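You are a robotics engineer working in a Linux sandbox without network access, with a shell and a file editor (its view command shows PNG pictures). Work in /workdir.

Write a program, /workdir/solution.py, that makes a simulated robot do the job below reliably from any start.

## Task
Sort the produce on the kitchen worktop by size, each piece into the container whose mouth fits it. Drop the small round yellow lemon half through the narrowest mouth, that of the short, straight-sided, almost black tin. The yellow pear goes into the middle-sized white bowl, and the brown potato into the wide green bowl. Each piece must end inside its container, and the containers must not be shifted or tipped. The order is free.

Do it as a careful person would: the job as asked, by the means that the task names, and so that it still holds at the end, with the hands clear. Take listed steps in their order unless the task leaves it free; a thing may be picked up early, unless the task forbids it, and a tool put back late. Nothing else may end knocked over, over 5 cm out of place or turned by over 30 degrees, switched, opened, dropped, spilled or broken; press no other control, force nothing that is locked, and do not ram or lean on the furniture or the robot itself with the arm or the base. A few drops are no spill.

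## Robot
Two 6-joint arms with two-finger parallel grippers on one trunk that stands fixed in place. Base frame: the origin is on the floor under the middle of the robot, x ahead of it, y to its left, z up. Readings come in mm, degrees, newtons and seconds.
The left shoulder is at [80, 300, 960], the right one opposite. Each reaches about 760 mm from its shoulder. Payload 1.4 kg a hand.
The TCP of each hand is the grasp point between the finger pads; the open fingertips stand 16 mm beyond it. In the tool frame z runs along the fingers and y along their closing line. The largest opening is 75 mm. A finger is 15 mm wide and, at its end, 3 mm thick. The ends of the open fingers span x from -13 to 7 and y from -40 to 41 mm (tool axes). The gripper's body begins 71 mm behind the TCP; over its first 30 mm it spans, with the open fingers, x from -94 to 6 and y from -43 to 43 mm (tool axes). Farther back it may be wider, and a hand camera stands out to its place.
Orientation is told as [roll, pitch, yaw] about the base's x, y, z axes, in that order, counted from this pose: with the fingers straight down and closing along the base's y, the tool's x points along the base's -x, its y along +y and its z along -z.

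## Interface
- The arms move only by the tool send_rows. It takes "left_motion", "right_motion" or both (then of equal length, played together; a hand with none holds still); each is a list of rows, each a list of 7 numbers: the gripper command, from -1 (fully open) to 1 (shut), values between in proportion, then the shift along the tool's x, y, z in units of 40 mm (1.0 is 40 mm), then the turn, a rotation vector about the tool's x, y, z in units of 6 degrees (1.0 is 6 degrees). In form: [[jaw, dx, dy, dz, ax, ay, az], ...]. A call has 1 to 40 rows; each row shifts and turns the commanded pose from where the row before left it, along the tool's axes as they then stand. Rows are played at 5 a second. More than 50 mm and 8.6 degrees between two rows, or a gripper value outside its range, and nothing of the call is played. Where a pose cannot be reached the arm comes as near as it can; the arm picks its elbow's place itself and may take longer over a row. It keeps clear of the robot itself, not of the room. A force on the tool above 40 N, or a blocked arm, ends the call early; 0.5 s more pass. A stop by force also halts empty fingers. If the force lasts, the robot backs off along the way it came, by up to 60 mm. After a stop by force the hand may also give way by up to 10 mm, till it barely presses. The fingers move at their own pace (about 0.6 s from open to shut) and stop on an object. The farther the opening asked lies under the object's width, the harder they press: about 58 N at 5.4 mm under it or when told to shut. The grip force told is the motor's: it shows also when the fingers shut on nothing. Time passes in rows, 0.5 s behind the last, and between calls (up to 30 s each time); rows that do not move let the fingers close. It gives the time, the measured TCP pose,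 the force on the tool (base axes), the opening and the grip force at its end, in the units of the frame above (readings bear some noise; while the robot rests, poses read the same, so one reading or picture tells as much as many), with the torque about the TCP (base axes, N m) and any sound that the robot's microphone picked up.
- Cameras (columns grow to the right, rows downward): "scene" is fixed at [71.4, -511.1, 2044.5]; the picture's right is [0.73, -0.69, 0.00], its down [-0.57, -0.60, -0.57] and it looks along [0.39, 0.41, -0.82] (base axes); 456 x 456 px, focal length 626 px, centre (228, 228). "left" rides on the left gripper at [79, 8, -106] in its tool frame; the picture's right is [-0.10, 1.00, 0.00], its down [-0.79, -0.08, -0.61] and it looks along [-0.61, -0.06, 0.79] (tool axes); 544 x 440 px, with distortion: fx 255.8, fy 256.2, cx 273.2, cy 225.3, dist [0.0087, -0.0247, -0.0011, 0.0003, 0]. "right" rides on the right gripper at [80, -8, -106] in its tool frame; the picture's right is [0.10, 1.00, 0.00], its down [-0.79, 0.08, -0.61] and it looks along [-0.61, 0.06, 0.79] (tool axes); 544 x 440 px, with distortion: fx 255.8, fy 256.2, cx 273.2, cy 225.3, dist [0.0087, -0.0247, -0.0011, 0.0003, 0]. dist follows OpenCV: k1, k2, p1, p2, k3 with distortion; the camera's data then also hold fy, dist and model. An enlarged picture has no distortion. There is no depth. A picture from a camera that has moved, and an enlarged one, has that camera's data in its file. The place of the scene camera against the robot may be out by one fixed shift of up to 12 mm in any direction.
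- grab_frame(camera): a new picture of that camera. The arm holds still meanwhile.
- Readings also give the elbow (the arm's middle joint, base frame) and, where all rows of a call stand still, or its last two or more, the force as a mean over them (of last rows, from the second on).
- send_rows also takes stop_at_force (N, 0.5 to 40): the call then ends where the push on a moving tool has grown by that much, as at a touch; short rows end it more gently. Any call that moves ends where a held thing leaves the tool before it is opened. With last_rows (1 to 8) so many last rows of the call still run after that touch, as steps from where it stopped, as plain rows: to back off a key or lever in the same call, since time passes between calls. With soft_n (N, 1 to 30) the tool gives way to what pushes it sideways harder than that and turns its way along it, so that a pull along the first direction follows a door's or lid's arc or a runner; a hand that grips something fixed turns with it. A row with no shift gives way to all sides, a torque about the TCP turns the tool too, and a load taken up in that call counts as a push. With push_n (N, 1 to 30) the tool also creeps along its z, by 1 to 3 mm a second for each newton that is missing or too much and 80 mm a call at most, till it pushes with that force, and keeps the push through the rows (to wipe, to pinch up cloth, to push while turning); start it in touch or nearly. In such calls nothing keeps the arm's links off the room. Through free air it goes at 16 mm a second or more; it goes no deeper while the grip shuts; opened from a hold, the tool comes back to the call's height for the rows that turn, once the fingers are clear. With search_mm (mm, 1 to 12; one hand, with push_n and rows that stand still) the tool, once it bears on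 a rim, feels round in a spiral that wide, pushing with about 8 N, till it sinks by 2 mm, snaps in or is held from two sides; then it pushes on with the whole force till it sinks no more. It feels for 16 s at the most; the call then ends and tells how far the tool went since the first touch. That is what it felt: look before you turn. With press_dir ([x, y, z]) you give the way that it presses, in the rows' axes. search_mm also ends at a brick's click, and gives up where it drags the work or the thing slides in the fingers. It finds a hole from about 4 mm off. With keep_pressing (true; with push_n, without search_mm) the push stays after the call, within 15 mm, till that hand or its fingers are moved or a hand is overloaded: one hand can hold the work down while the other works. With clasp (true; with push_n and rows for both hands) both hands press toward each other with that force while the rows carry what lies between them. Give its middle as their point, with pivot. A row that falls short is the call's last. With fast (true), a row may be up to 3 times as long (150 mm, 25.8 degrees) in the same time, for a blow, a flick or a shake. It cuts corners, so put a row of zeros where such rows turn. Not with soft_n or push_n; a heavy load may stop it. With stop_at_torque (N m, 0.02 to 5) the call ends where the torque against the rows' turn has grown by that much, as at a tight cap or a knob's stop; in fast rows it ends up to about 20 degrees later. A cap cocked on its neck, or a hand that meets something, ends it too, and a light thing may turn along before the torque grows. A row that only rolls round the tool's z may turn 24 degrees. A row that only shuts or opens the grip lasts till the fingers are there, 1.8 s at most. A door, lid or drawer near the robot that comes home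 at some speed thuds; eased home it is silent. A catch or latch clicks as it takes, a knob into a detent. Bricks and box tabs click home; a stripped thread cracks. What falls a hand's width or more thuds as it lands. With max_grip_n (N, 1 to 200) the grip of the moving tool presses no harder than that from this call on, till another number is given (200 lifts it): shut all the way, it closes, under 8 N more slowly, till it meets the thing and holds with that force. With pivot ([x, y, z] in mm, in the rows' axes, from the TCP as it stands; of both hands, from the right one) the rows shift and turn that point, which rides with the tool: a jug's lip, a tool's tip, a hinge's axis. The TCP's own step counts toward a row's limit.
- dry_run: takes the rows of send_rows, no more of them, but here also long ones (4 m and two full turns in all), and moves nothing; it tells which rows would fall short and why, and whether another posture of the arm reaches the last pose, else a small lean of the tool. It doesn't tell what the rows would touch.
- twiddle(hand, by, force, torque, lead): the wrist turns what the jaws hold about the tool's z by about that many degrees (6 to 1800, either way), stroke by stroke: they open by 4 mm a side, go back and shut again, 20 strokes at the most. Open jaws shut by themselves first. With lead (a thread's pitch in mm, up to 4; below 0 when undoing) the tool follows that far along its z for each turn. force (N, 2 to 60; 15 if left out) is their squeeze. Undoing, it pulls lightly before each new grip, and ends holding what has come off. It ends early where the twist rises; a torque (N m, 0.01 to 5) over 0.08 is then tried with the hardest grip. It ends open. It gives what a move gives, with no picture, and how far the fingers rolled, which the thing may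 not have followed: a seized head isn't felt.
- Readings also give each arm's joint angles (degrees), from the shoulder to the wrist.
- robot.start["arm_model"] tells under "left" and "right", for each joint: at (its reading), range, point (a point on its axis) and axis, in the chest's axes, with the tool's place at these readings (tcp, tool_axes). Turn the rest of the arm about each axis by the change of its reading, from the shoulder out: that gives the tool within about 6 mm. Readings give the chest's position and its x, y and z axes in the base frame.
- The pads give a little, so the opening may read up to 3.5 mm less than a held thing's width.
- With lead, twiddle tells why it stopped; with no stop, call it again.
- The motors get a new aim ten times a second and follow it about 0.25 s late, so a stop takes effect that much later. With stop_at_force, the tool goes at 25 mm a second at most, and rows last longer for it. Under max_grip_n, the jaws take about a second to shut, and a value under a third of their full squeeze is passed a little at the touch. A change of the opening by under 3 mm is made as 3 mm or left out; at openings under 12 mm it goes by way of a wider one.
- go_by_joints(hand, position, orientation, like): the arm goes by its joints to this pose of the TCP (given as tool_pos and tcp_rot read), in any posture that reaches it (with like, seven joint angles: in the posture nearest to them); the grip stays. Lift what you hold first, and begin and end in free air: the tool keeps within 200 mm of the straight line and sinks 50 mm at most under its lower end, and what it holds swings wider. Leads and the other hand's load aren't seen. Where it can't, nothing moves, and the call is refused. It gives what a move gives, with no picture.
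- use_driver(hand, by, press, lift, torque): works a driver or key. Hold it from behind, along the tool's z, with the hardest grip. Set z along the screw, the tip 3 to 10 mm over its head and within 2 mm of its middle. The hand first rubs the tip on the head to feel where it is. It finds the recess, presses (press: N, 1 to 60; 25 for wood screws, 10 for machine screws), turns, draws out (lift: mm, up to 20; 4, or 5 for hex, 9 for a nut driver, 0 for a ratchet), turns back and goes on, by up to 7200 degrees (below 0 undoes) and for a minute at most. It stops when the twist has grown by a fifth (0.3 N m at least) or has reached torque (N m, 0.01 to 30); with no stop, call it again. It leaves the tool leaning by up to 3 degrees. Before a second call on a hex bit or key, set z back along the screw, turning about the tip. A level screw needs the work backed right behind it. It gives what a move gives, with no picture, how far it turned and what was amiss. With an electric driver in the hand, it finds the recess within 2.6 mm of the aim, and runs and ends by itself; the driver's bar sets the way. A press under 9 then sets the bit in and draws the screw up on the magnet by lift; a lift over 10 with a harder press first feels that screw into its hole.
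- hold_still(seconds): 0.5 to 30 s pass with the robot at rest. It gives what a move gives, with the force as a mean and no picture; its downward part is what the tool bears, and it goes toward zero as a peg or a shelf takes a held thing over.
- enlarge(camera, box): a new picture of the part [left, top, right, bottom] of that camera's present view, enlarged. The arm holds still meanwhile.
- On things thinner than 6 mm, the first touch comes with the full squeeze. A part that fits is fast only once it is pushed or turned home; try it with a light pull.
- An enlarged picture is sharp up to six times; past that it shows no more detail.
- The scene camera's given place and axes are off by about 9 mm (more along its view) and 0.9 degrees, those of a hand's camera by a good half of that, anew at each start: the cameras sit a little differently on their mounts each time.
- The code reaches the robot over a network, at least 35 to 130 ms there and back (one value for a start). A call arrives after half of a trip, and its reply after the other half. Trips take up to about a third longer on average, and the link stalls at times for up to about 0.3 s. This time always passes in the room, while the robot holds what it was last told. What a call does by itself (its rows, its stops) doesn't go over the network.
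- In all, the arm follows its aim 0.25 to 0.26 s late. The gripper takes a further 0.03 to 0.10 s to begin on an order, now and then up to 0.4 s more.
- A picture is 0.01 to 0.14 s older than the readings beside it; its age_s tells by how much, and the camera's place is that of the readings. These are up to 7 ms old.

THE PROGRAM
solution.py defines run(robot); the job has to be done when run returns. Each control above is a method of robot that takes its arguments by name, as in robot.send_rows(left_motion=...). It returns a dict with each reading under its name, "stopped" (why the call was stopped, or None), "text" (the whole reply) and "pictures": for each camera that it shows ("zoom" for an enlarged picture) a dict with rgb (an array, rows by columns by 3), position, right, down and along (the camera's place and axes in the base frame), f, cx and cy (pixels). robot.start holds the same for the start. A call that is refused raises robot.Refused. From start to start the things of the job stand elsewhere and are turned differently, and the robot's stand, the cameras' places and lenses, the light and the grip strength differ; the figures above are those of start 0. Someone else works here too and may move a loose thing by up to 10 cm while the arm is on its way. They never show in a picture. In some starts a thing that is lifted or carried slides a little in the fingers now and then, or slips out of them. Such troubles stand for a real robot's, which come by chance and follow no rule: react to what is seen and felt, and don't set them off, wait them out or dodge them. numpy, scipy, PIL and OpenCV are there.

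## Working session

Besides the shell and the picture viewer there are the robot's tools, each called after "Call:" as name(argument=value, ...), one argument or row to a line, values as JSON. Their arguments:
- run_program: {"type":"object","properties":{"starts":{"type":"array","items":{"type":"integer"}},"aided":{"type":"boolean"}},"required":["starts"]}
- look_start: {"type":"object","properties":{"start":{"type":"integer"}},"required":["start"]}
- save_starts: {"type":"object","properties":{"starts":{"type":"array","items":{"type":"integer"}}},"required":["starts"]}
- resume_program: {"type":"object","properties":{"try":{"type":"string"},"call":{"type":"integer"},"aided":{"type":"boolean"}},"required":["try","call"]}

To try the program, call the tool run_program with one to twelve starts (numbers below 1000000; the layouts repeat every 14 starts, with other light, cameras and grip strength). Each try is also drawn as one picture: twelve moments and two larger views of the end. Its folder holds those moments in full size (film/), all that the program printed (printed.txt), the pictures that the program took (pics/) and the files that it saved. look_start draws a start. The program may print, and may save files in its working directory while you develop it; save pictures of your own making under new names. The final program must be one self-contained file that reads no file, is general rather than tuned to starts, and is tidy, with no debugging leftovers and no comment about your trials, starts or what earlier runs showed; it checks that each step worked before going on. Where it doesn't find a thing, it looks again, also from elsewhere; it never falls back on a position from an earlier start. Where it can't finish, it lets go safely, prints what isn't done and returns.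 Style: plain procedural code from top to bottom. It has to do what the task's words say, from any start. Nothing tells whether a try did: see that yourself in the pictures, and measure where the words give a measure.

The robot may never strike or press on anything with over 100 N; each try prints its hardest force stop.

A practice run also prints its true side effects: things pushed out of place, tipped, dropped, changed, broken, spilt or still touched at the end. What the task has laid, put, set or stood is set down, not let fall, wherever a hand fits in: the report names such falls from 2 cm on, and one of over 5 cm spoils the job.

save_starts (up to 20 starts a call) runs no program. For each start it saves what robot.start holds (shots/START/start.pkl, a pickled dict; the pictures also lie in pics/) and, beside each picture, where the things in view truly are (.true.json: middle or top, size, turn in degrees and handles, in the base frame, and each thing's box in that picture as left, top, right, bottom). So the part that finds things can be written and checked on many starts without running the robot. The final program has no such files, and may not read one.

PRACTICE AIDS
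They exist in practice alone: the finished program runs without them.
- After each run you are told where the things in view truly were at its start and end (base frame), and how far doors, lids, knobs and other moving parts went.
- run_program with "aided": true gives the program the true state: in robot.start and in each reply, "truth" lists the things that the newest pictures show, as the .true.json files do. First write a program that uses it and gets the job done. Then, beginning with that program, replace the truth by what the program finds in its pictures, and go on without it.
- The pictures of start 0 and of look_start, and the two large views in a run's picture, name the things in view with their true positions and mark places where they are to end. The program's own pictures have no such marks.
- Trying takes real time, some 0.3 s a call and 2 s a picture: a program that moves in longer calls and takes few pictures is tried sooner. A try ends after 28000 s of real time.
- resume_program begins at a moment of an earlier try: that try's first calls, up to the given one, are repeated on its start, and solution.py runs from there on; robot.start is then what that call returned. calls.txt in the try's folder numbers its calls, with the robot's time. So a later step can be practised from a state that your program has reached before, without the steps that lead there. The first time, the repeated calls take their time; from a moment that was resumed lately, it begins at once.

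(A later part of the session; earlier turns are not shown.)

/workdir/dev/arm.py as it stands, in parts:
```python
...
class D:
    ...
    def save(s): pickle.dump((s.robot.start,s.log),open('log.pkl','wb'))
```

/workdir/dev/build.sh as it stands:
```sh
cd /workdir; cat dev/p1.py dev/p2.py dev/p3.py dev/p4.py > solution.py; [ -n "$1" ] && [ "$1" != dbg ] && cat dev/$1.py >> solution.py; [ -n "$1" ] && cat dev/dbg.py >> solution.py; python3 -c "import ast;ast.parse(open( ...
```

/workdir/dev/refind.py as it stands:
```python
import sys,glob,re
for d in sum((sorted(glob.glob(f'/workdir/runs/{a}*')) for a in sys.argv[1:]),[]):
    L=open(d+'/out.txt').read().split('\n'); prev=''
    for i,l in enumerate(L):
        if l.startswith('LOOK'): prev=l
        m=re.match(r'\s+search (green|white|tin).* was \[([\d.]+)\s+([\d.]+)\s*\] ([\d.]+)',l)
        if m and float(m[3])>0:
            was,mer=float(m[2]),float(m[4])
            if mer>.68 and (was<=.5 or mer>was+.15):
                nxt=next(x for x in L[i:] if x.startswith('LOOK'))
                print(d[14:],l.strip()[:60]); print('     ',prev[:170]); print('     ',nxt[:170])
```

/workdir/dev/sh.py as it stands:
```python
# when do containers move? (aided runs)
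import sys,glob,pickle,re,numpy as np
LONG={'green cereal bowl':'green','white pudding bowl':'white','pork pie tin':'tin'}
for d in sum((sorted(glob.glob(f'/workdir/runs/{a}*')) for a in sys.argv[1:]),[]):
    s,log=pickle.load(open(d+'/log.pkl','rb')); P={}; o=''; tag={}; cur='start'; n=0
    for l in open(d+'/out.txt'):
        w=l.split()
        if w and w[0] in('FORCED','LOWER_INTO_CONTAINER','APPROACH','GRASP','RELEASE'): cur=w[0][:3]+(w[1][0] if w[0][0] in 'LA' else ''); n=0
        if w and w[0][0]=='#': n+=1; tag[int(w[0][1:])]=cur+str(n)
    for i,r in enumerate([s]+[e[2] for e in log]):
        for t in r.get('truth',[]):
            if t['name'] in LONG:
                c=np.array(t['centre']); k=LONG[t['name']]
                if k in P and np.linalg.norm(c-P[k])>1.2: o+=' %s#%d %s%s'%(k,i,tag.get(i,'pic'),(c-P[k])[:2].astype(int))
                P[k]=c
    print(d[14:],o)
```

```bash
cd /workdir && cp solution.py dev/sol024.py; python3 dev/summ.py 024; python3 dev/sh.py 024; python3 dev/refind.py 024; python3 dev/story.py 024_start47 lem | cut -c1-200 | head -120
```

```text
024_start17 calls 64 slips 0 noappr 0 nograsp 0 norel 0 stops 0 reach 0 shift 0 0 1 in 4/6/0 3/4/0 3/6/0 col [0.65, 0.3, 0.91] fall ['32', '47', '27'] 
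024_start31 calls 63 slips 0 noappr 0 nograsp 0 norel 0 stops 0 reach 0 shift 0 0 2 in 4/0/14 2/4/0 3/6/0 col [0.95, 1.2, 1.11] fall ['32', '47', '30'] 
024_start41 calls 63 slips 0 noappr 0 nograsp 0 norel 0 stops 0 reach 2 shift 0 0 0 in 8/6/0 1/4/0 2/0/8 col [1.22, 1.4, 1.02] fall ['19', '43', '12'] 
024_start42 calls 81 slips 0 noappr 0 nograsp 0 norel 0 stops 0 reach 0 shift 0 0 2 in 4/1/12 2/4/0 3/6/0 col [1.3, 1.02, 1.2] fall ['32', '47', '20'] 
024_start43 calls 62 slips 0 noappr 0 nograsp 0 norel 0 stops 0 reach 0 shift 1 1 0 in 6/6/0 0/4/0 4/5/2 col [1.27, 1.2, 1.14] fall ['14', '47', '14'] 
024_start44 calls 61 slips 0 noappr 0 nograsp 0 norel 0 stops 0 reach 0 shift 0 1 1 in 3/4/4 1/4/0 7/3/7 col [1.1, 1.21, 0.87] fall ['32', '47', '11'] 
024_start45 calls 64 slips 0 noappr 0 nograsp 0 norel 0 stops 0 reach 0 shift 0 0 0 in 2/2/10 2/4/0 5/3/5 col [0.86, 0.68, 0.81] fall ['29', '47', '24'] 
024_start46 calls 72 slips 0 noappr 1 nograsp 0 norel 0 stops 0 reach 0 shift 1 1 1 in 20/-14/37 1/4/0 2/6/0 col [0.65, 1.29, 0.99] fall ['35', '47', '21'] 
024_start47 calls 102 slips 1 noappr 1 nograsp 0 norel 0 stops 0 reach 0 shift 0 1 2 in 5/3/7 3/4/0 3/6/0 col [0.95, 1.51, 0.96] fall ['32', '47', '24'] 
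024_start48 calls 69 slips 0 noappr 1 nograsp 0 norel 0 stops 0 reach 0 shift 0 0 0 in 8/6/0 4/4/0 2/6/0 col [1.14, 1.08, 1.13] fall ['13', '49', '12'] 
024_start17 
024_start31  green#60 LOWT1[ 2 -1]
024_start41 
024_start42  green#78 LOWT1[2 0]
024_start43 
024_start44  tin#40 LOWT1[-1 -1] green#58 LOWT1[ 1 -1]
024_start45 
024_start46 
024_start47  tin#80 LOWT1[-1 -1] green#99 LOWT1[ 2 -1]
024_start48 
024_start47 lem  T([606,-166,926],0,-4) s0:.95([590,-141,889],0)
 Gr h14 t48 T([650,-95,926],0,-3) s10:.99([649,-87,906],0) AF
 Gr h20 t48 AT #41w58.5 STOP#42slip T([637,-94,926],0,2) s16:.0([634,-89,907],0)
 Gr h20 t48 AT #56w59.2 T([636,-93,926],0,1) s22:.0([633,-89,907],0)
 Gr h20 t48 AT #74w58.8 LT T([726,-171,930],0,-5) s29: c1.51
```

```bash
cd /workdir && sh dev/build.sh && awk 'length>120' solution.py | head; python3 - <<'E'
import ast,re
s=open('/workdir/solution.py').read(); t=ast.parse(s)
names=[n.name for n in t.body if isinstance(n,ast.FunctionDef)]+[x.id for n in t.body if isinstance(n,ast.Assign) for a in n.targets for x in ast.walk(a) if isinstance(x,ast.Name)]
print([n for n in names if len(re.findall(r'\b'+n+r'\b',s))<2]); print(re.findall(r'.*(?:truth|open\(|print\(|pickle).*',s))
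E
cp solution.py dev/final_a.py
```

```text
1334 solution.py
[]
['            print(f"Not done: the {piece} is not seen in the {container}.")']
```

Call:
run_program(
  starts=[60,61,62,63,64,65,66,67,68,69,70,71],
)

```text
start 60: the program ran to its end; ended at 101 s after 67 calls; force stops 0; side effects: none; picture: runs/025_start60/film.png
truly, at the start (base frame, mm): pear middle [615.0, 15.0, 969.0], turned 6.0 degrees; white pudding bowl middle [736.0, 19.0, 953.0], turned 6.0 degrees; potato middle [600.0, 154.0, 946.0], turned 6.0 degrees; green cereal bowl middle [708.0, 177.0, 950.0], turned 6.0 degrees; lemon half middle [631.0, -124.0, 936.0], turned 6.0 degrees; pork pie tin middle [751.0, -110.0, 950.0], turned 6.0 degrees; harbour magnet middle [508.0, -319.0, 704.0], turned -84.0 degrees; desert magnet middle [445.0, 235.0, 714.0], turned -84.0 degrees; forest magnet middle [499.0, -241.0, 650.0], turned -84.0 degrees; castle magnet middle [518.0, -407.0, 660.0], turned -84.0 degrees; zoo magnet middle [508.0, -319.0, 628.0], turned -84.0 degrees; highlands magnet middle [527.0, -485.0, 713.0], turned -84.0 degrees; vineyard magnet middle [430.0, 364.0, 641.0], turned -84.0 degrees; glacier magnet middle [466.0, 51.0, 744.0], turned -84.0 degrees; safari magnet middle [452.0, 174.0, 619.0], turned -84.0 degrees; lakes magnet middle [536.0, -566.0, 744.0], turned -84.0 degrees
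truly, at the end (base frame, mm): pear middle [736.0, 18.0, 975.0], turned 10.0 degrees; white pudding bowl middle [736.0, 19.0, 953.0], turned 6.0 degrees; potato middle [713.0, 177.0, 952.0], turned -8.0 degrees; green cereal bowl middle [711.0, 176.0, 950.0], turned 6.0 degrees; lemon half middle [753.0, -111.0, 940.0], turned 6.0 degrees; pork pie tin middle [750.0, -111.0, 950.0], turned 6.0 degrees; small glass board middle [599.0, 517.0, 917.0], turned 6.0 degrees; desert magnet middle [445.0, 235.0, 714.0], turned -84.0 degrees; harbour magnet middle [508.0, -319.0, 704.0], turned -84.0 degrees

start 61: the program ran to its end; ended at 98 s after 66 calls; force stops 0; side effects: none; picture: runs/025_start61/film.png
truly, at the start (base frame, mm): pear middle [615.0, -26.0, 959.0], turned -4.0 degrees; white pudding bowl middle [734.0, -44.0, 943.0], turned -4.0 degrees; potato middle [624.0, 114.0, 936.0], turned -4.0 degrees; green cereal bowl middle [734.0, 117.0, 940.0], turned -4.0 degrees; lemon half middle [606.0, -166.0, 926.0], turned -4.0 degrees; pork pie tin middle [726.0, -173.0, 940.0], turned -4.0 degrees; harbour magnet middle [450.0, -336.0, 695.0], turned -94.0 degrees; desert magnet middle [486.0, 221.0, 705.0], turned -94.0 degrees; forest magnet middle [455.0, -257.0, 641.0], turned -94.0 degrees; castle magnet middle [444.0, -424.0, 651.0], turned -94.0 degrees; highlands magnet middle [439.0, -502.0, 704.0], turned -94.0 degrees; zoo magnet middle [450.0, -336.0, 619.0], turned -94.0 degrees; vineyard magnet middle [494.0, 350.0, 632.0], turned -94.0 degrees; glacier magnet middle [474.0, 36.0, 735.0], turned -94.0 degrees; lakes magnet middle [434.0, -583.0, 735.0], turned -94.0 degrees; safari magnet middle [482.0,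 159.0, 610.0], turned -94.0 degrees
truly, at the end (base frame, mm): pear middle [735.0, -48.0, 967.0], turned -11.0 degrees; white pudding bowl middle [734.0, -44.0, 943.0], turned -4.0 degrees; potato middle [738.0, 115.0, 942.0], turned -13.0 degrees; green cereal bowl middle [735.0, 116.0, 940.0], turned -4.0 degrees; lemon half middle [728.0, -174.0, 930.0], turned -19.0 degrees; pork pie tin middle [724.0, -173.0, 940.0], turned -3.0 degrees; harbour magnet middle [450.0, -336.0, 695.0], turned -94.0 degrees; desert magnet middle [486.0, 221.0, 705.0], turned -94.0 degrees; small glass board middle [687.0, 471.0, 907.0], turned -4.0 degrees

start 62: the program ran to its end; ended at 96 s after 63 calls; force stops 0; side effects: none; picture: runs/025_start62/film.png
truly, at the start (base frame, mm): pear middle [627.0, -9.0, 956.0], turned 0.0 degrees; white pudding bowl middle [747.0, -19.0, 940.0], turned 0.0 degrees; potato middle [626.0, 131.0, 933.0], turned 0.0 degrees; green cereal bowl middle [736.0, 141.0, 938.0], turned 0.0 degrees; lemon half middle [628.0, -149.0, 923.0], turned 0.0 degrees; pork pie tin middle [748.0, -149.0, 937.0], turned 0.0 degrees; harbour magnet middle [484.0, -330.0, 692.0], turned -90.0 degrees; desert magnet middle [481.0, 228.0, 702.0], turned -90.0 degrees; forest magnet middle [483.0, -251.0, 638.0], turned -90.0 degrees; castle magnet middle [484.0, -419.0, 648.0], turned -90.0 degrees; vineyard magnet middle [481.0, 357.0, 629.0], turned -90.0 degrees; zoo magnet middle [484.0, -330.0, 616.0], turned -90.0 degrees; highlands magnet middle [484.0, -497.0, 701.0], turned -90.0 degrees; glacier magnet middle [482.0, 42.0, 732.0], turned -90.0 degrees; safari magnet middle [482.0, 166.0, 607.0], turned -90.0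 degrees; lakes magnet middle [485.0, -578.0, 732.0], turned -90.0 degrees
truly, at the end (base frame, mm): pear middle [750.0, -20.0, 962.0], turned 1.0 degrees; white pudding bowl middle [747.0, -19.0, 940.0], turned 0.0 degrees; potato middle [741.0, 140.0, 939.0], turned -7.0 degrees; green cereal bowl middle [739.0, 141.0, 938.0], turned 1.0 degrees; lemon half middle [745.0, -150.0, 927.0], turned -5.0 degrees; pork pie tin middle [749.0, -148.0, 937.0], turned 0.0 degrees; desert magnet middle [481.0, 228.0, 702.0], turned -90.0 degrees; harbour magnet middle [484.0, -330.0, 692.0], turned -90.0 degrees; small glass board middle [665.0, 491.0, 904.0], turned 0.0 degrees

start 63: the program ran to its end; ended at 145 s after 98 calls; force stops 0; side effects: none; picture: runs/025_start63/film.png
truly, at the start (base frame, mm): pear middle [626.0, -29.0, 957.0], turned -2.0 degrees; white pudding bowl middle [745.0, -44.0, 940.0], turned -2.0 degrees; potato middle [632.0, 111.0, 934.0], turned -2.0 degrees; green cereal bowl middle [742.0, 116.0, 938.0], turned -2.0 degrees; lemon half middle [620.0, -169.0, 923.0], turned -2.0 degrees; pork pie tin middle [740.0, -174.0, 937.0], turned -2.0 degrees; harbour magnet middle [468.0, -343.0, 692.0], turned -92.0 degrees; desert magnet middle [491.0, 215.0, 702.0], turned -92.0 degrees; forest magnet middle [471.0, -264.0, 638.0], turned -92.0 degrees; castle magnet middle [464.0, -431.0, 648.0], turned -92.0 degrees; zoo magnet middle [468.0, -343.0, 616.0], turned -92.0 degrees; vineyard magnet middle [497.0, 344.0, 629.0], turned -92.0 degrees; highlands magnet middle [461.0, -509.0, 701.0], turned -92.0 degrees; glacier magnet middle [483.0, 29.0, 732.0], turned -92.0 degrees; safari magnet middle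 [489.0, 153.0, 607.0], turned -92.0 degrees; lakes magnet middle [457.0, -590.0, 732.0], turned -92.0 degrees
truly, at the end (base frame, mm): pear middle [747.0, -43.0, 963.0], turned -11.0 degrees; white pudding bowl middle [745.0, -44.0, 940.0], turned -2.0 degrees; potato middle [750.0, 116.0, 941.0], turned -12.0 degrees; green cereal bowl middle [743.0, 116.0, 938.0], turned -2.0 degrees; lemon half middle [739.0, -175.0, 927.0], turned -10.0 degrees; pork pie tin middle [740.0, -174.0, 937.0], turned -2.0 degrees; harbour magnet middle [468.0, -343.0, 692.0], turned -92.0 degrees; desert magnet middle [491.0, 215.0, 702.0], turned -92.0 degrees; small glass board middle [687.0, 469.0, 905.0], turned -2.0 degrees

start 64: the program ran to its end; ended at 111 s after 63 calls; force stops 0; side effects: none; picture: runs/025_start64/film.png
truly, at the start (base frame, mm): pear middle [409.0, -483.0, 965.0], turned -52.0 degrees; white pudding bowl middle [476.0, -583.0, 949.0], turned -52.0 degrees; potato middle [519.0, -396.0, 942.0], turned -52.0 degrees; green cereal bowl middle [595.0, -476.0, 946.0], turned -52.0 degrees; lemon half middle [299.0, -569.0, 932.0], turned -52.0 degrees; pork pie tin middle [374.0, -664.0, 946.0], turned -52.0 degrees; harbour magnet middle [68.0, -568.0, 700.0], turned -142.0 degrees; large glass board middle [442.0, -508.0, 913.0], turned -52.0 degrees; forest magnet middle [130.0, -519.0, 646.0], turned -142.0 degrees; zoo magnet middle [68.0, -568.0, 624.0], turned -142.0 degrees; highlands magnet middle [-63.0, -671.0, 709.0], turned -142.0 degrees; glacier magnet middle [360.0, -337.0, 740.0], turned -142.0 degrees; lakes magnet middle [-126.0, -721.0, 740.0], turned -142.0 degrees; fjord magnet middle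 [130.0, -519.0, 570.0], turned -142.0 degrees; grey envelope middle [321.0, -942.0, 912.0], its own corners [[212.0, -1000.0, 911.0], [302.0, -1064.0, 911.0], [430.0, -885.0, 911.0], [341.0, -821.0, 911.0]], 100% lying open
truly, at the end (base frame, mm): pear middle [471.0, -581.0, 971.0], turned -59.0 degrees; white pudding bowl middle [475.0, -583.0, 949.0], turned -52.0 degrees; potato middle [594.0, -476.0, 948.0], turned -13.0 degrees; green cereal bowl middle [595.0, -476.0, 946.0], turned -52.0 degrees; pork pie tin middle [373.0, -664.0, 946.0], turned -52.0 degrees; large glass board middle [442.0, -508.0, 913.0], turned -52.0 degrees; glacier magnet middle [360.0, -337.0, 740.0], turned -142.0 degrees; desert magnet middle [506.0, -222.0, 710.0], turned -142.0 degrees

start 65: the program ran to its end; ended at 103 s after 66 calls; force stops 0; side effects: none; picture: runs/025_start65/film.png
truly, at the start (base frame, mm): pear middle [634.0, 1.0, 974.0], turned -2.0 degrees; white pudding bowl middle [753.0, -14.0, 958.0], turned -2.0 degrees; potato middle [639.0, 141.0, 951.0], turned -2.0 degrees; green cereal bowl middle [749.0, 147.0, 956.0], turned -2.0 degrees; lemon half middle [629.0, -139.0, 941.0], turned -2.0 degrees; pork pie tin middle [749.0, -143.0, 955.0], turned -2.0 degrees; harbour magnet middle [478.0, -314.0, 710.0], turned -92.0 degrees; desert magnet middle [498.0, 243.0, 720.0], turned -92.0 degrees; forest magnet middle [480.0, -235.0, 656.0], turned -92.0 degrees; castle magnet middle [474.0, -402.0, 666.0], turned -92.0 degrees; highlands magnet middle [472.0, -481.0, 719.0], turned -92.0 degrees; zoo magnet middle [478.0, -314.0, 634.0], turned -92.0 degrees; vineyard magnet middle [502.0, 373.0, 647.0], turned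 -92.0 degrees; glacier magnet middle [491.0, 58.0, 750.0], turned -92.0 degrees; safari magnet middle [495.0, 182.0, 625.0], turned -92.0 degrees; lakes magnet middle [469.0, -562.0, 750.0], turned -92.0 degrees
truly, at the end (base frame, mm): pear middle [755.0, -12.0, 980.0], turned -8.0 degrees; white pudding bowl middle [753.0, -14.0, 958.0], turned -2.0 degrees; potato middle [750.0, 145.0, 957.0], turned -14.0 degrees; green cereal bowl middle [752.0, 146.0, 956.0], turned -2.0 degrees; lemon half middle [747.0, -144.0, 945.0], turned -5.0 degrees; pork pie tin middle [748.0, -144.0, 955.0], turned -2.0 degrees; desert magnet middle [498.0, 243.0, 720.0], turned -92.0 degrees; harbour magnet middle [478.0, -314.0, 710.0], turned -92.0 degrees; highlands magnet middle [472.0, -481.0, 719.0], turned -92.0 degrees

start 66: the program ran to its end; ended at 95 s after 61 calls; force stops 0; side effects: none; picture: runs/025_start66/film.png
truly, at the start (base frame, mm): pear middle [618.0, 71.0, 964.0], turned 4.0 degrees; white pudding bowl middle [740.0, 85.0, 948.0], turned -80.0 degrees; potato middle [607.0, 211.0, 941.0], turned 4.0 degrees; green cereal bowl middle [716.0, 229.0, 945.0], turned 4.0 degrees; lemon half middle [628.0, -68.0, 931.0], turned 4.0 degrees; pork pie tin middle [748.0, -59.0, 945.0], turned 4.0 degrees; desert magnet middle [456.0, 297.0, 710.0], turned -86.0 degrees; harbour magnet middle [497.0, -259.0, 700.0], turned -86.0 degrees; highlands magnet middle [510.0, -425.0, 709.0], turned -86.0 degrees; glacier magnet middle [469.0, 112.0, 740.0], turned -86.0 degrees; castle magnet middle [504.0, -347.0, 656.0], turned -86.0 degrees; lakes magnet middle [516.0, -506.0, 740.0], turned -86.0 degrees; zoo magnet middle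 [497.0, -259.0, 624.0], turned -86.0 degrees; forest magnet middle [491.0, -180.0, 646.0], turned -86.0 degrees; vineyard magnet middle [446.0, 427.0, 637.0], turned -86.0 degrees; safari magnet middle [460.0, 236.0, 615.0], turned -86.0 degrees
truly, at the end (base frame, mm): pear middle [741.0, 82.0, 971.0], turned 9.0 degrees; white pudding bowl middle [740.0, 85.0, 948.0], turned -80.0 degrees; potato middle [718.0, 226.0, 947.0], turned -6.0 degrees; green cereal bowl middle [718.0, 229.0, 945.0], turned 4.0 degrees; lemon half middle [746.0, -59.0, 935.0], turned 2.0 degrees; pork pie tin middle [747.0, -60.0, 945.0], turned 4.0 degrees; desert magnet middle [456.0, 297.0, 710.0], turned -86.0 degrees; glacier magnet middle [469.0, 112.0, 740.0], turned -86.0 degrees; large glass board middle [657.0, 84.0, 912.0], turned 4.0 degrees; harbour magnet middle [497.0, -259.0, 700.0], turned -86.0 degrees; small glass board middle [620.0, 573.0, 912.0], turned 4.0 degrees

start 67: the program ran to its end; ended at 127 s after 81 calls; force stops 0; side effects: none; picture: runs/025_start67/film.png
truly, at the start (base frame, mm): pear middle [493.0, -388.0, 970.0], turned -38.0 degrees; white pudding bowl middle [581.0, -470.0, 954.0], turned -38.0 degrees; potato middle [579.0, -278.0, 947.0], turned -38.0 degrees; green cereal bowl middle [672.0, -338.0, 951.0], turned -38.0 degrees; lemon half middle [406.0, -498.0, 937.0], turned -38.0 degrees; pork pie tin middle [501.0, -572.0, 951.0], turned -38.0 degrees; harbour magnet middle [181.0, -551.0, 705.0], turned -128.0 degrees; highlands magnet middle [79.0, -682.0, 714.0], turned -128.0 degrees; castle magnet middle [127.0, -621.0, 661.0], turned -128.0 degrees; forest magnet middle [230.0, -489.0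, 651.0], turned -128.0 degrees; lakes magnet middle [28.0, -746.0, 745.0], turned -128.0 degrees; zoo magnet middle [181.0, -551.0, 629.0], turned -128.0 degrees; islands magnet middle [77.0, -685.0, 639.0], turned -128.0 degrees; large glass board middle [530.0, -405.0, 918.0], turned -38.0 degrees; alps magnet middle [27.0, -749.0, 669.0], turned -128.0 degrees; moors magnet middle [128.0, -619.0, 585.0], turned -128.0 degrees
truly, at the end (base frame, mm): pear middle [582.0, -468.0, 976.0], turned -44.0 degrees; white pudding bowl middle [581.0, -470.0, 954.0], turned -38.0 degrees; potato middle [675.0, -337.0, 953.0], turned 1.0 degrees; green cereal bowl middle [672.0, -338.0, 951.0], turned -38.0 degrees; pork pie tin middle [500.0, -572.0, 951.0], turned -38.0 degrees; large glass board middle [530.0, -405.0, 918.0], turned -38.0 degrees; glacier magnet middle [411.0, -258.0, 745.0], turned -128.0 degrees

start 68: the program ran to its end; ended at 99 s after 65 calls; force stops 0; side effects: none; picture: runs/025_start68/film.png
truly, at the start (base frame, mm): pear middle [613.0, -9.0, 963.0], turned 2.0 degrees; white pudding bowl middle [733.0, -14.0, 946.0], turned 2.0 degrees; potato middle [607.0, 131.0, 939.0], turned 2.0 degrees; green cereal bowl middle [717.0, 145.0, 944.0], turned 2.0 degrees; lemon half middle [619.0, -149.0, 929.0], turned 2.0 degrees; pork pie tin middle [739.0, -144.0, 943.0], turned 2.0 degrees; desert magnet middle [459.0, 222.0, 708.0], turned -88.0 degrees; harbour magnet middle [481.0, -335.0, 698.0], turned -88.0 degrees; forest magnet middle [478.0, -256.0, 644.0], turned -88.0 degrees; vineyard magnet middle [453.0, 352.0, 635.0], turned -88.0 degrees; castle magnet middle [485.0, -423.0, 654.0], turned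 -88.0 degrees; zoo magnet middle [481.0, -335.0, 622.0], turned -88.0 degrees; highlands magnet middle [488.0, -501.0, 707.0], turned -88.0 degrees; small glass board middle [633.0, 492.0, 911.0], turned 2.0 degrees; glacier magnet middle [466.0, 37.0, 738.0], turned -88.0 degrees; safari magnet middle [461.0, 161.0, 613.0], turned -88.0 degrees
truly, at the end (base frame, mm): pear middle [734.0, -15.0, 969.0], turned -2.0 degrees; white pudding bowl middle [733.0, -14.0, 946.0], turned 2.0 degrees; potato middle [718.0, 145.0, 945.0], turned -6.0 degrees; green cereal bowl middle [718.0, 145.0, 944.0], turned 2.0 degrees; lemon half middle [739.0, -146.0, 933.0], turned -1.0 degrees; pork pie tin middle [738.0, -144.0, 943.0], turned 3.0 degrees; small glass board middle [633.0, 492.0, 911.0], turned 2.0 degrees; desert magnet middle [459.0, 222.0, 708.0], turned -88.0 degrees; harbour magnet middle [481.0, -335.0, 698.0], turned -88.0 degrees

start 69: the program ran to its end; ended at 115 s after 72 calls; force stops 0; side effects: none; picture: runs/025_start69/film.png
truly, at the start (base frame, mm): pear middle [457.0, -441.0, 960.0], turned -44.0 degrees; white pudding bowl middle [537.0, -531.0, 944.0], turned -44.0 degrees; potato middle [553.0, -340.0, 937.0], turned -44.0 degrees; green cereal bowl middle [640.0, -408.0, 941.0], turned -44.0 degrees; lemon half middle [360.0, -542.0, 927.0], turned -44.0 degrees; pork pie tin middle [447.0, -625.0, 941.0], turned -44.0 degrees; harbour magnet middle [131.0, -573.0, 695.0], turned -134.0 degrees; forest magnet middle [186.0, -516.0, 641.0], turned -134.0 degrees; highlands magnet middle [17.0, -694.0, 704.0], turned -134.0 degrees; castle magnet middle [70.0, -637.0, 651.0], turned -134.0 degrees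; large glass board middle [493.0, -461.0, 908.0], turned -44.0 degrees; zoo magnet middle [131.0, -573.0, 619.0], turned -134.0 degrees; islands magnet middle [14.0, -696.0, 629.0], turned -134.0 degrees; glacier magnet middle [388.0, -304.0, 735.0], turned -134.0 degrees; fjord magnet middle [186.0, -516.0, 565.0], turned -134.0 degrees; moors magnet middle [72.0, -636.0, 575.0], turned -134.0 degrees
truly, at the end (base frame, mm): pear middle [531.0, -528.0, 966.0], turned -48.0 degrees; white pudding bowl middle [537.0, -531.0, 944.0], turned -44.0 degrees; potato middle [639.0, -410.0, 943.0], turned -9.0 degrees; green cereal bowl middle [640.0, -408.0, 941.0], turned -43.0 degrees; lemon half middle [448.0, -626.0, 931.0], turned -51.0 degrees; pork pie tin middle [446.0, -624.0, 941.0], turned -44.0 degrees; large glass board middle [493.0, -461.0, 908.0], turned -44.0 degrees; glacier magnet middle [388.0, -304.0, 735.0], turned -134.0 degrees

start 70: the program ran to its end; ended at 95 s after 60 calls; force stops 0; side effects: none; picture: runs/025_start70/film.png
truly, at the start (base frame, mm): pear middle [604.0, -17.0, 955.0], turned 3.0 degrees; white pudding bowl middle [725.0, -21.0, 938.0], turned 3.0 degrees; potato middle [597.0, 123.0, 932.0], turned 3.0 degrees; green cereal bowl middle [706.0, 138.0, 936.0], turned 3.0 degrees; lemon half middle [612.0, -157.0, 921.0], turned 3.0 degrees; pork pie tin middle [731.0, -151.0, 935.0], turned 3.0 degrees; desert magnet middle [447.0, 213.0, 700.0], turned -87.0 degrees; harbour magnet middle [476.0, -345.0, 690.0], turned -87.0 degrees; forest magnet middle [472.0, -266.0, 636.0], turned -87.0 degrees; vineyard magnet middle [440.0, 342.0, 627.0], turned -87.0 degrees; zoo magnet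 middle [476.0, -344.0, 614.0], turned -87.0 degrees; castle magnet middle [481.0, -433.0, 646.0], turned -87.0 degrees; small glass board middle [618.0, 484.0, 903.0], turned 3.0 degrees; highlands magnet middle [485.0, -511.0, 699.0], turned -87.0 degrees; glacier magnet middle [457.0, 27.0, 730.0], turned -87.0 degrees; safari magnet middle [450.0, 151.0, 605.0], turned -87.0 degrees
truly, at the end (base frame, mm): pear middle [723.0, -19.0, 962.0], turned -2.0 degrees; white pudding bowl middle [725.0, -21.0, 938.0], turned 3.0 degrees; potato middle [708.0, 138.0, 938.0], turned -11.0 degrees; green cereal bowl middle [707.0, 139.0, 936.0], turned 3.0 degrees; lemon half middle [732.0, -153.0, 925.0], turned -1.0 degrees; pork pie tin middle [730.0, -151.0, 935.0], turned 3.0 degrees; small glass board middle [618.0, 484.0, 903.0], turned 3.0 degrees; desert magnet middle [447.0, 213.0, 700.0], turned -87.0 degrees; harbour magnet middle [476.0, -345.0, 690.0], turned -87.0 degrees

start 71: the program ran to its end; ended at 113 s after 64 calls; force stops 0; side effects: none; picture: runs/025_start71/film.png
truly, at the start (base frame, mm): pear middle [454.0, -446.0, 960.0], turned -43.0 degrees; white pudding bowl middle [535.0, -535.0, 944.0], turned -43.0 degrees; potato middle [550.0, -344.0, 937.0], turned -43.0 degrees; green cereal bowl middle [637.0, -412.0, 941.0], turned -43.0 degrees; lemon half middle [358.0, -548.0, 927.0], turned -43.0 degrees; pork pie tin middle [446.0, -630.0, 941.0], turned -43.0 degrees; harbour magnet middle [129.0, -581.0, 696.0], turned -133.0 degrees; forest magnet middle [183.0, -523.0, 642.0], turned -133.0 degrees; large glass board middle [490.0, -466.0, 908.0], turned -43.0 degrees; highlands magnet middle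 [15.0, -702.0, 705.0], turned -133.0 degrees; castle magnet middle [69.0, -645.0, 652.0], turned -133.0 degrees; zoo magnet middle [129.0, -581.0, 620.0], turned -133.0 degrees; islands magnet middle [13.0, -704.0, 630.0], turned -133.0 degrees; fjord magnet middle [183.0, -523.0, 566.0], turned -133.0 degrees; moors magnet middle [70.0, -644.0, 576.0], turned -133.0 degrees; dunes magnet middle [128.0, -582.0, 543.0], turned -133.0 degrees
truly, at the end (base frame, mm): pear middle [529.0, -532.0, 966.0], turned -50.0 degrees; white pudding bowl middle [535.0, -535.0, 944.0], turned -43.0 degrees; potato middle [637.0, -412.0, 943.0], turned -12.0 degrees; green cereal bowl middle [637.0, -412.0, 941.0], turned -43.0 degrees; lemon half middle [448.0, -632.0, 931.0], turned -44.0 degrees; pork pie tin middle [446.0, -631.0, 941.0], turned -43.0 degrees; large glass board middle [490.0, -466.0, 908.0], turned -43.0 degrees; glacier magnet middle [384.0, -309.0, 736.0], turned -133.0 degrees; desert magnet middle [511.0, -174.0, 706.0], turned -133.0 degrees
```

```bash
cd /workdir; for d in runs/025_*; do echo "$d printed:[$(cat $d/printed.txt)] $(grep -ci 'left the tool\|stopp' $d/calls.txt)"; done; ls runs/025_start64 runs/025_start64/pics runs/025_start64/film runs/025_start67/pics | tr '\n' ' '; cut -c1-170 runs/025_start63/calls.txt | sed -n 25,85p
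```

```text
runs/025_start60 printed:[] 0
runs/025_start61 printed:[] 0
runs/025_start62 printed:[] 0
runs/025_start63 printed:[] 0
runs/025_start64 printed:[] 0
runs/025_start65 printed:[] 0
runs/025_start66 printed:[] 0
runs/025_start67 printed:[] 0
runs/025_start68 printed:[] 0
runs/025_start69 printed:[] 0
runs/025_start70 printed:[] 0
runs/025_start71 printed:[] 0
runs/025_start64: calls.txt film film.png pics printed.txt solution.py  runs/025_start64/film: 00_0s.png 01_12s.png 02_19s.png 03_33s.png 04_44s.png 05_51s.png 06_69s.png 07_74s.png 08_85s.png 09_98s.png 10_105s.png 11_111s.png  runs/025_start64/pics: 000_left.json 000_left.png 000_right.json 000_right.png 000_scene.json 000_scene.png 002_left.json 002_left.png 007_right.json 007_right.png 008_zoom.json 008_zoom.png 010_right.json 010_right.png 012_right.json 012_right.png 015_right.json 015_right.png 017_right.json 017_right.png 021_right.json 021_right.png 023_right.json 023_right.png 031_zoom.json 031_zoom.png 034_right.json 034_right.png 036_right.json 036_right.png 038_right.json 038_right.png 041_right.json 041_right.png 046_right.json 046_right.png 048_right.json 048_right.png 057_zoom.json 057_zoom.png 059_right.json 059_right.png 062_right.json 062_right.png 064_right.json 064_right.png 066_right.json 066_right.png 070_right.json 070_right.png 073_right.json 073_right.png 080_zoom.json 080_zoom.png  runs/025_start67/pics: 000_left.json 000_left.png 000_right.json 000_right.png 000_scene.json 000_scene.png 003_left.json 003_left.png 007_right.json 007_right.png 008_zoom.json 008_zoom.png 010_right.json 010_right.png 012_right.json 012_right.png 015_right.json 015_right.png 017_right.json 017_right.png 021_right.json 021_right.png 023_right.json 023_right.png 030_zoom.json 030_zoom.png 032_right.json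 032_right.png 034_right.json 034_right.png 037_right.json 037_right.png 039_right.json 039_right.png 044_right.json 044_right.png 051_zoom.json 051_zoom.png 054_right.json 054_right.png 056_right.json 056_right.png 059_right.json 059_right.png 061_right.json 061_right.png 066_right.json 066_right.png 069_right.json 069_right.png 075_zoom.json 075_zoom.png 078_right.json 078_right.png 080_right.json 080_right.png 082_right.json 082_right.png 085_right.json 085_right.png 088_right.json 088_right.png 091_right.json 091_right.png 099_zoom.json 099_zoom.png 25 39.2 s enlarge
26 42.1 s send_rows
27 42.2 s grab_frame
28 44.1 s send_rows
29 44.2 s grab_frame
30 46.1 s send_rows
31 46.2 s grab_frame
32 47.9 s send_rows
33 48.0 s grab_frame
34 49.1 s send_rows
35 51.4 s send_rows
36 54.1 s send_rows
37 55.7 s send_rows
38 58.3 s send_rows
39 61.2 s send_rows
40 61.3 s enlarge
41 64.1 s send_rows
42 64.2 s grab_frame
43 66.1 s send_rows
44 66.2 s grab_frame
45 68.3 s send_rows
46 68.4 s grab_frame
47 70.1 s send_rows
48 70.2 s grab_frame
49 71.3 s send_rows
50 73.7 s send_rows
51 76.0 s send_rows
52 78.0 s send_rows
53 80.6 s send_rows
54 83.5 s send_rows
55 83.6 s enlarge
56 86.4 s send_rows
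57 86.5 s grab_frame
58 88.4 s send_rows
59 88.5 s grab_frame
60 90.7 s send_rows
61 90.8 s grab_frame
62 92.5 s send_rows
63 92.5 s grab_frame
64 93.7 s send_rows
65 96.1 s send_rows
66 98.6 s send_rows
67 98.7 s grab_frame
68 101.1 s send_rows
69 101.2 s grab_frame
70 104.0 s send_rows
71 104.8 s send_rows
72 105.6 s send_rows
73 106.4 s send_rows
74 107.2 s send_rows
75 108.8 s send_rows
76 111.5 s send_rows
77 115.1 s send_rows
78 115.2 s enlarge
79 118.5 s send_rows
80 118.6 s grab_frame
81 120.3 s send_rows
82 120.4 s grab_frame
83 122.3 s send_rows
84 122.4 s grab_frame
85 123.9 s send_rows
```

View /workdir/runs/025_start67/film.png

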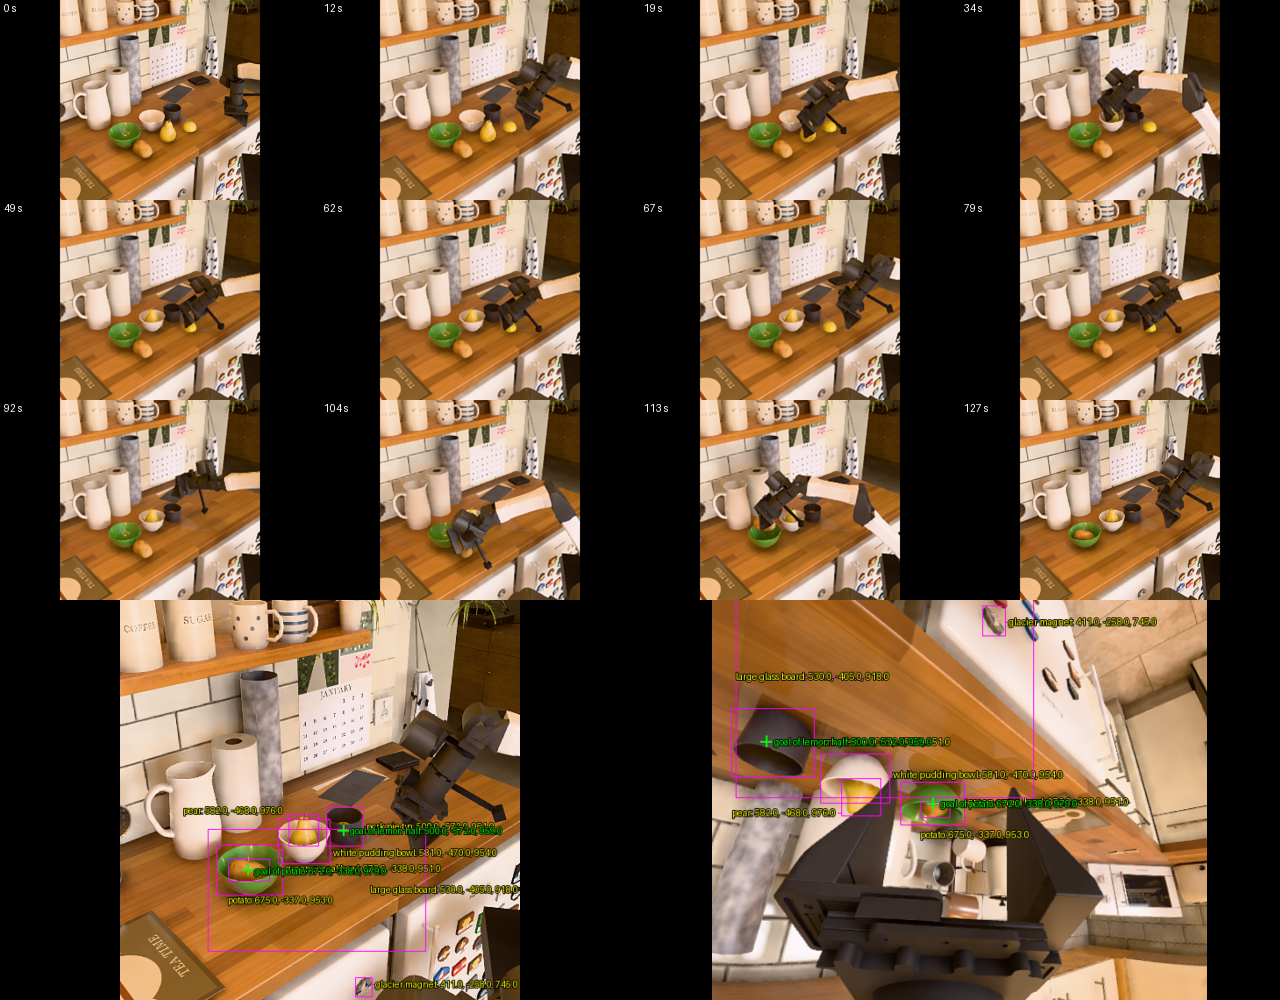

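```bash
cd /workdir && python3 - <<'E'
from PIL import Image
fs=['025_start64/pics/057_zoom.png','025_start67/pics/075_zoom.png','025_start67/pics/051_zoom.png']
im=Image.new('RGB',(1200,400))
for i,f in enumerate(fs): im.paste(Image.open('runs/'+f).convert('RGB').resize((400,400)),(400*i,0))
im.save('dev/v.png')
E
for d in runs/025_*; do echo "$d $(awk '{printf "%s", ($4=="send_rows"?".":($4=="enlarge"?" | ":"g"))}' $d/calls.txt)"; done
```

```text
runs/025_start60 .g.g | .g.g.g.g..g.g...... | .g.g.g.g...g.g........ | .g.g.g.g..g.g..... | 
runs/025_start61 .g.g | .g.g.g.g..g.g........ | .g.g.g.g...g.g.... | .g.g.g.g..g.g...... | 
runs/025_start62 .g.g | .g.g.g.g..g.g...... | .g.g.g.g...g.g.... | .g.g.g.g..g.g..... | 
runs/025_start63 .g.g | .g.g.g.g..g.g...... | .g.g.g.g...... | .g.g.g.g...... | .g.g.g.g...g.g........ | .g.g.g.g..g.g...... | 
runs/025_start64 .g..g | .g.g.g.g..g.g..... | .g.g.g.g...g.g..... | .g.g.g.g..g.g.... | 
runs/025_start65 .g.g | .g..g.g.g.g..g.g...... | .g.g.g.g...g.g.... | .g.g.g.g..g.g..... | 
runs/025_start66 .g.g | .g.g.g.g..g.g.... | .g.g.g.g...g.g..... | .g.g.g.g..g.g.... | 
runs/025_start67 .g..g | .g.g.g.g..g.g.... | .g.g.g.g...g..... | .g.g.g.g...g.g.... | .g.g.g.g..g.g...... | 
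runs/025_start68 .g.g | .g.g.g.g..g.g........ | .g.g.g.g...g.g.... | .g.g.g.g..g.g..... | 
runs/025_start69 .g..g | .g.g.g.g..g.g..... | .g.g..g.g.g.g.g...g.g..... | .g.g.g.g..g.g...... | 
runs/025_start70 .g.g | .g.g.g.g..g.g.... | .g.g.g.g...g.g.... | .g.g.g.g..g.g.... | 
runs/025_start71 .g..g | .g.g.g.g..g.g.... | .g.g.g.g...g.g...... | .g.g.g.g..g.g..... | 
```

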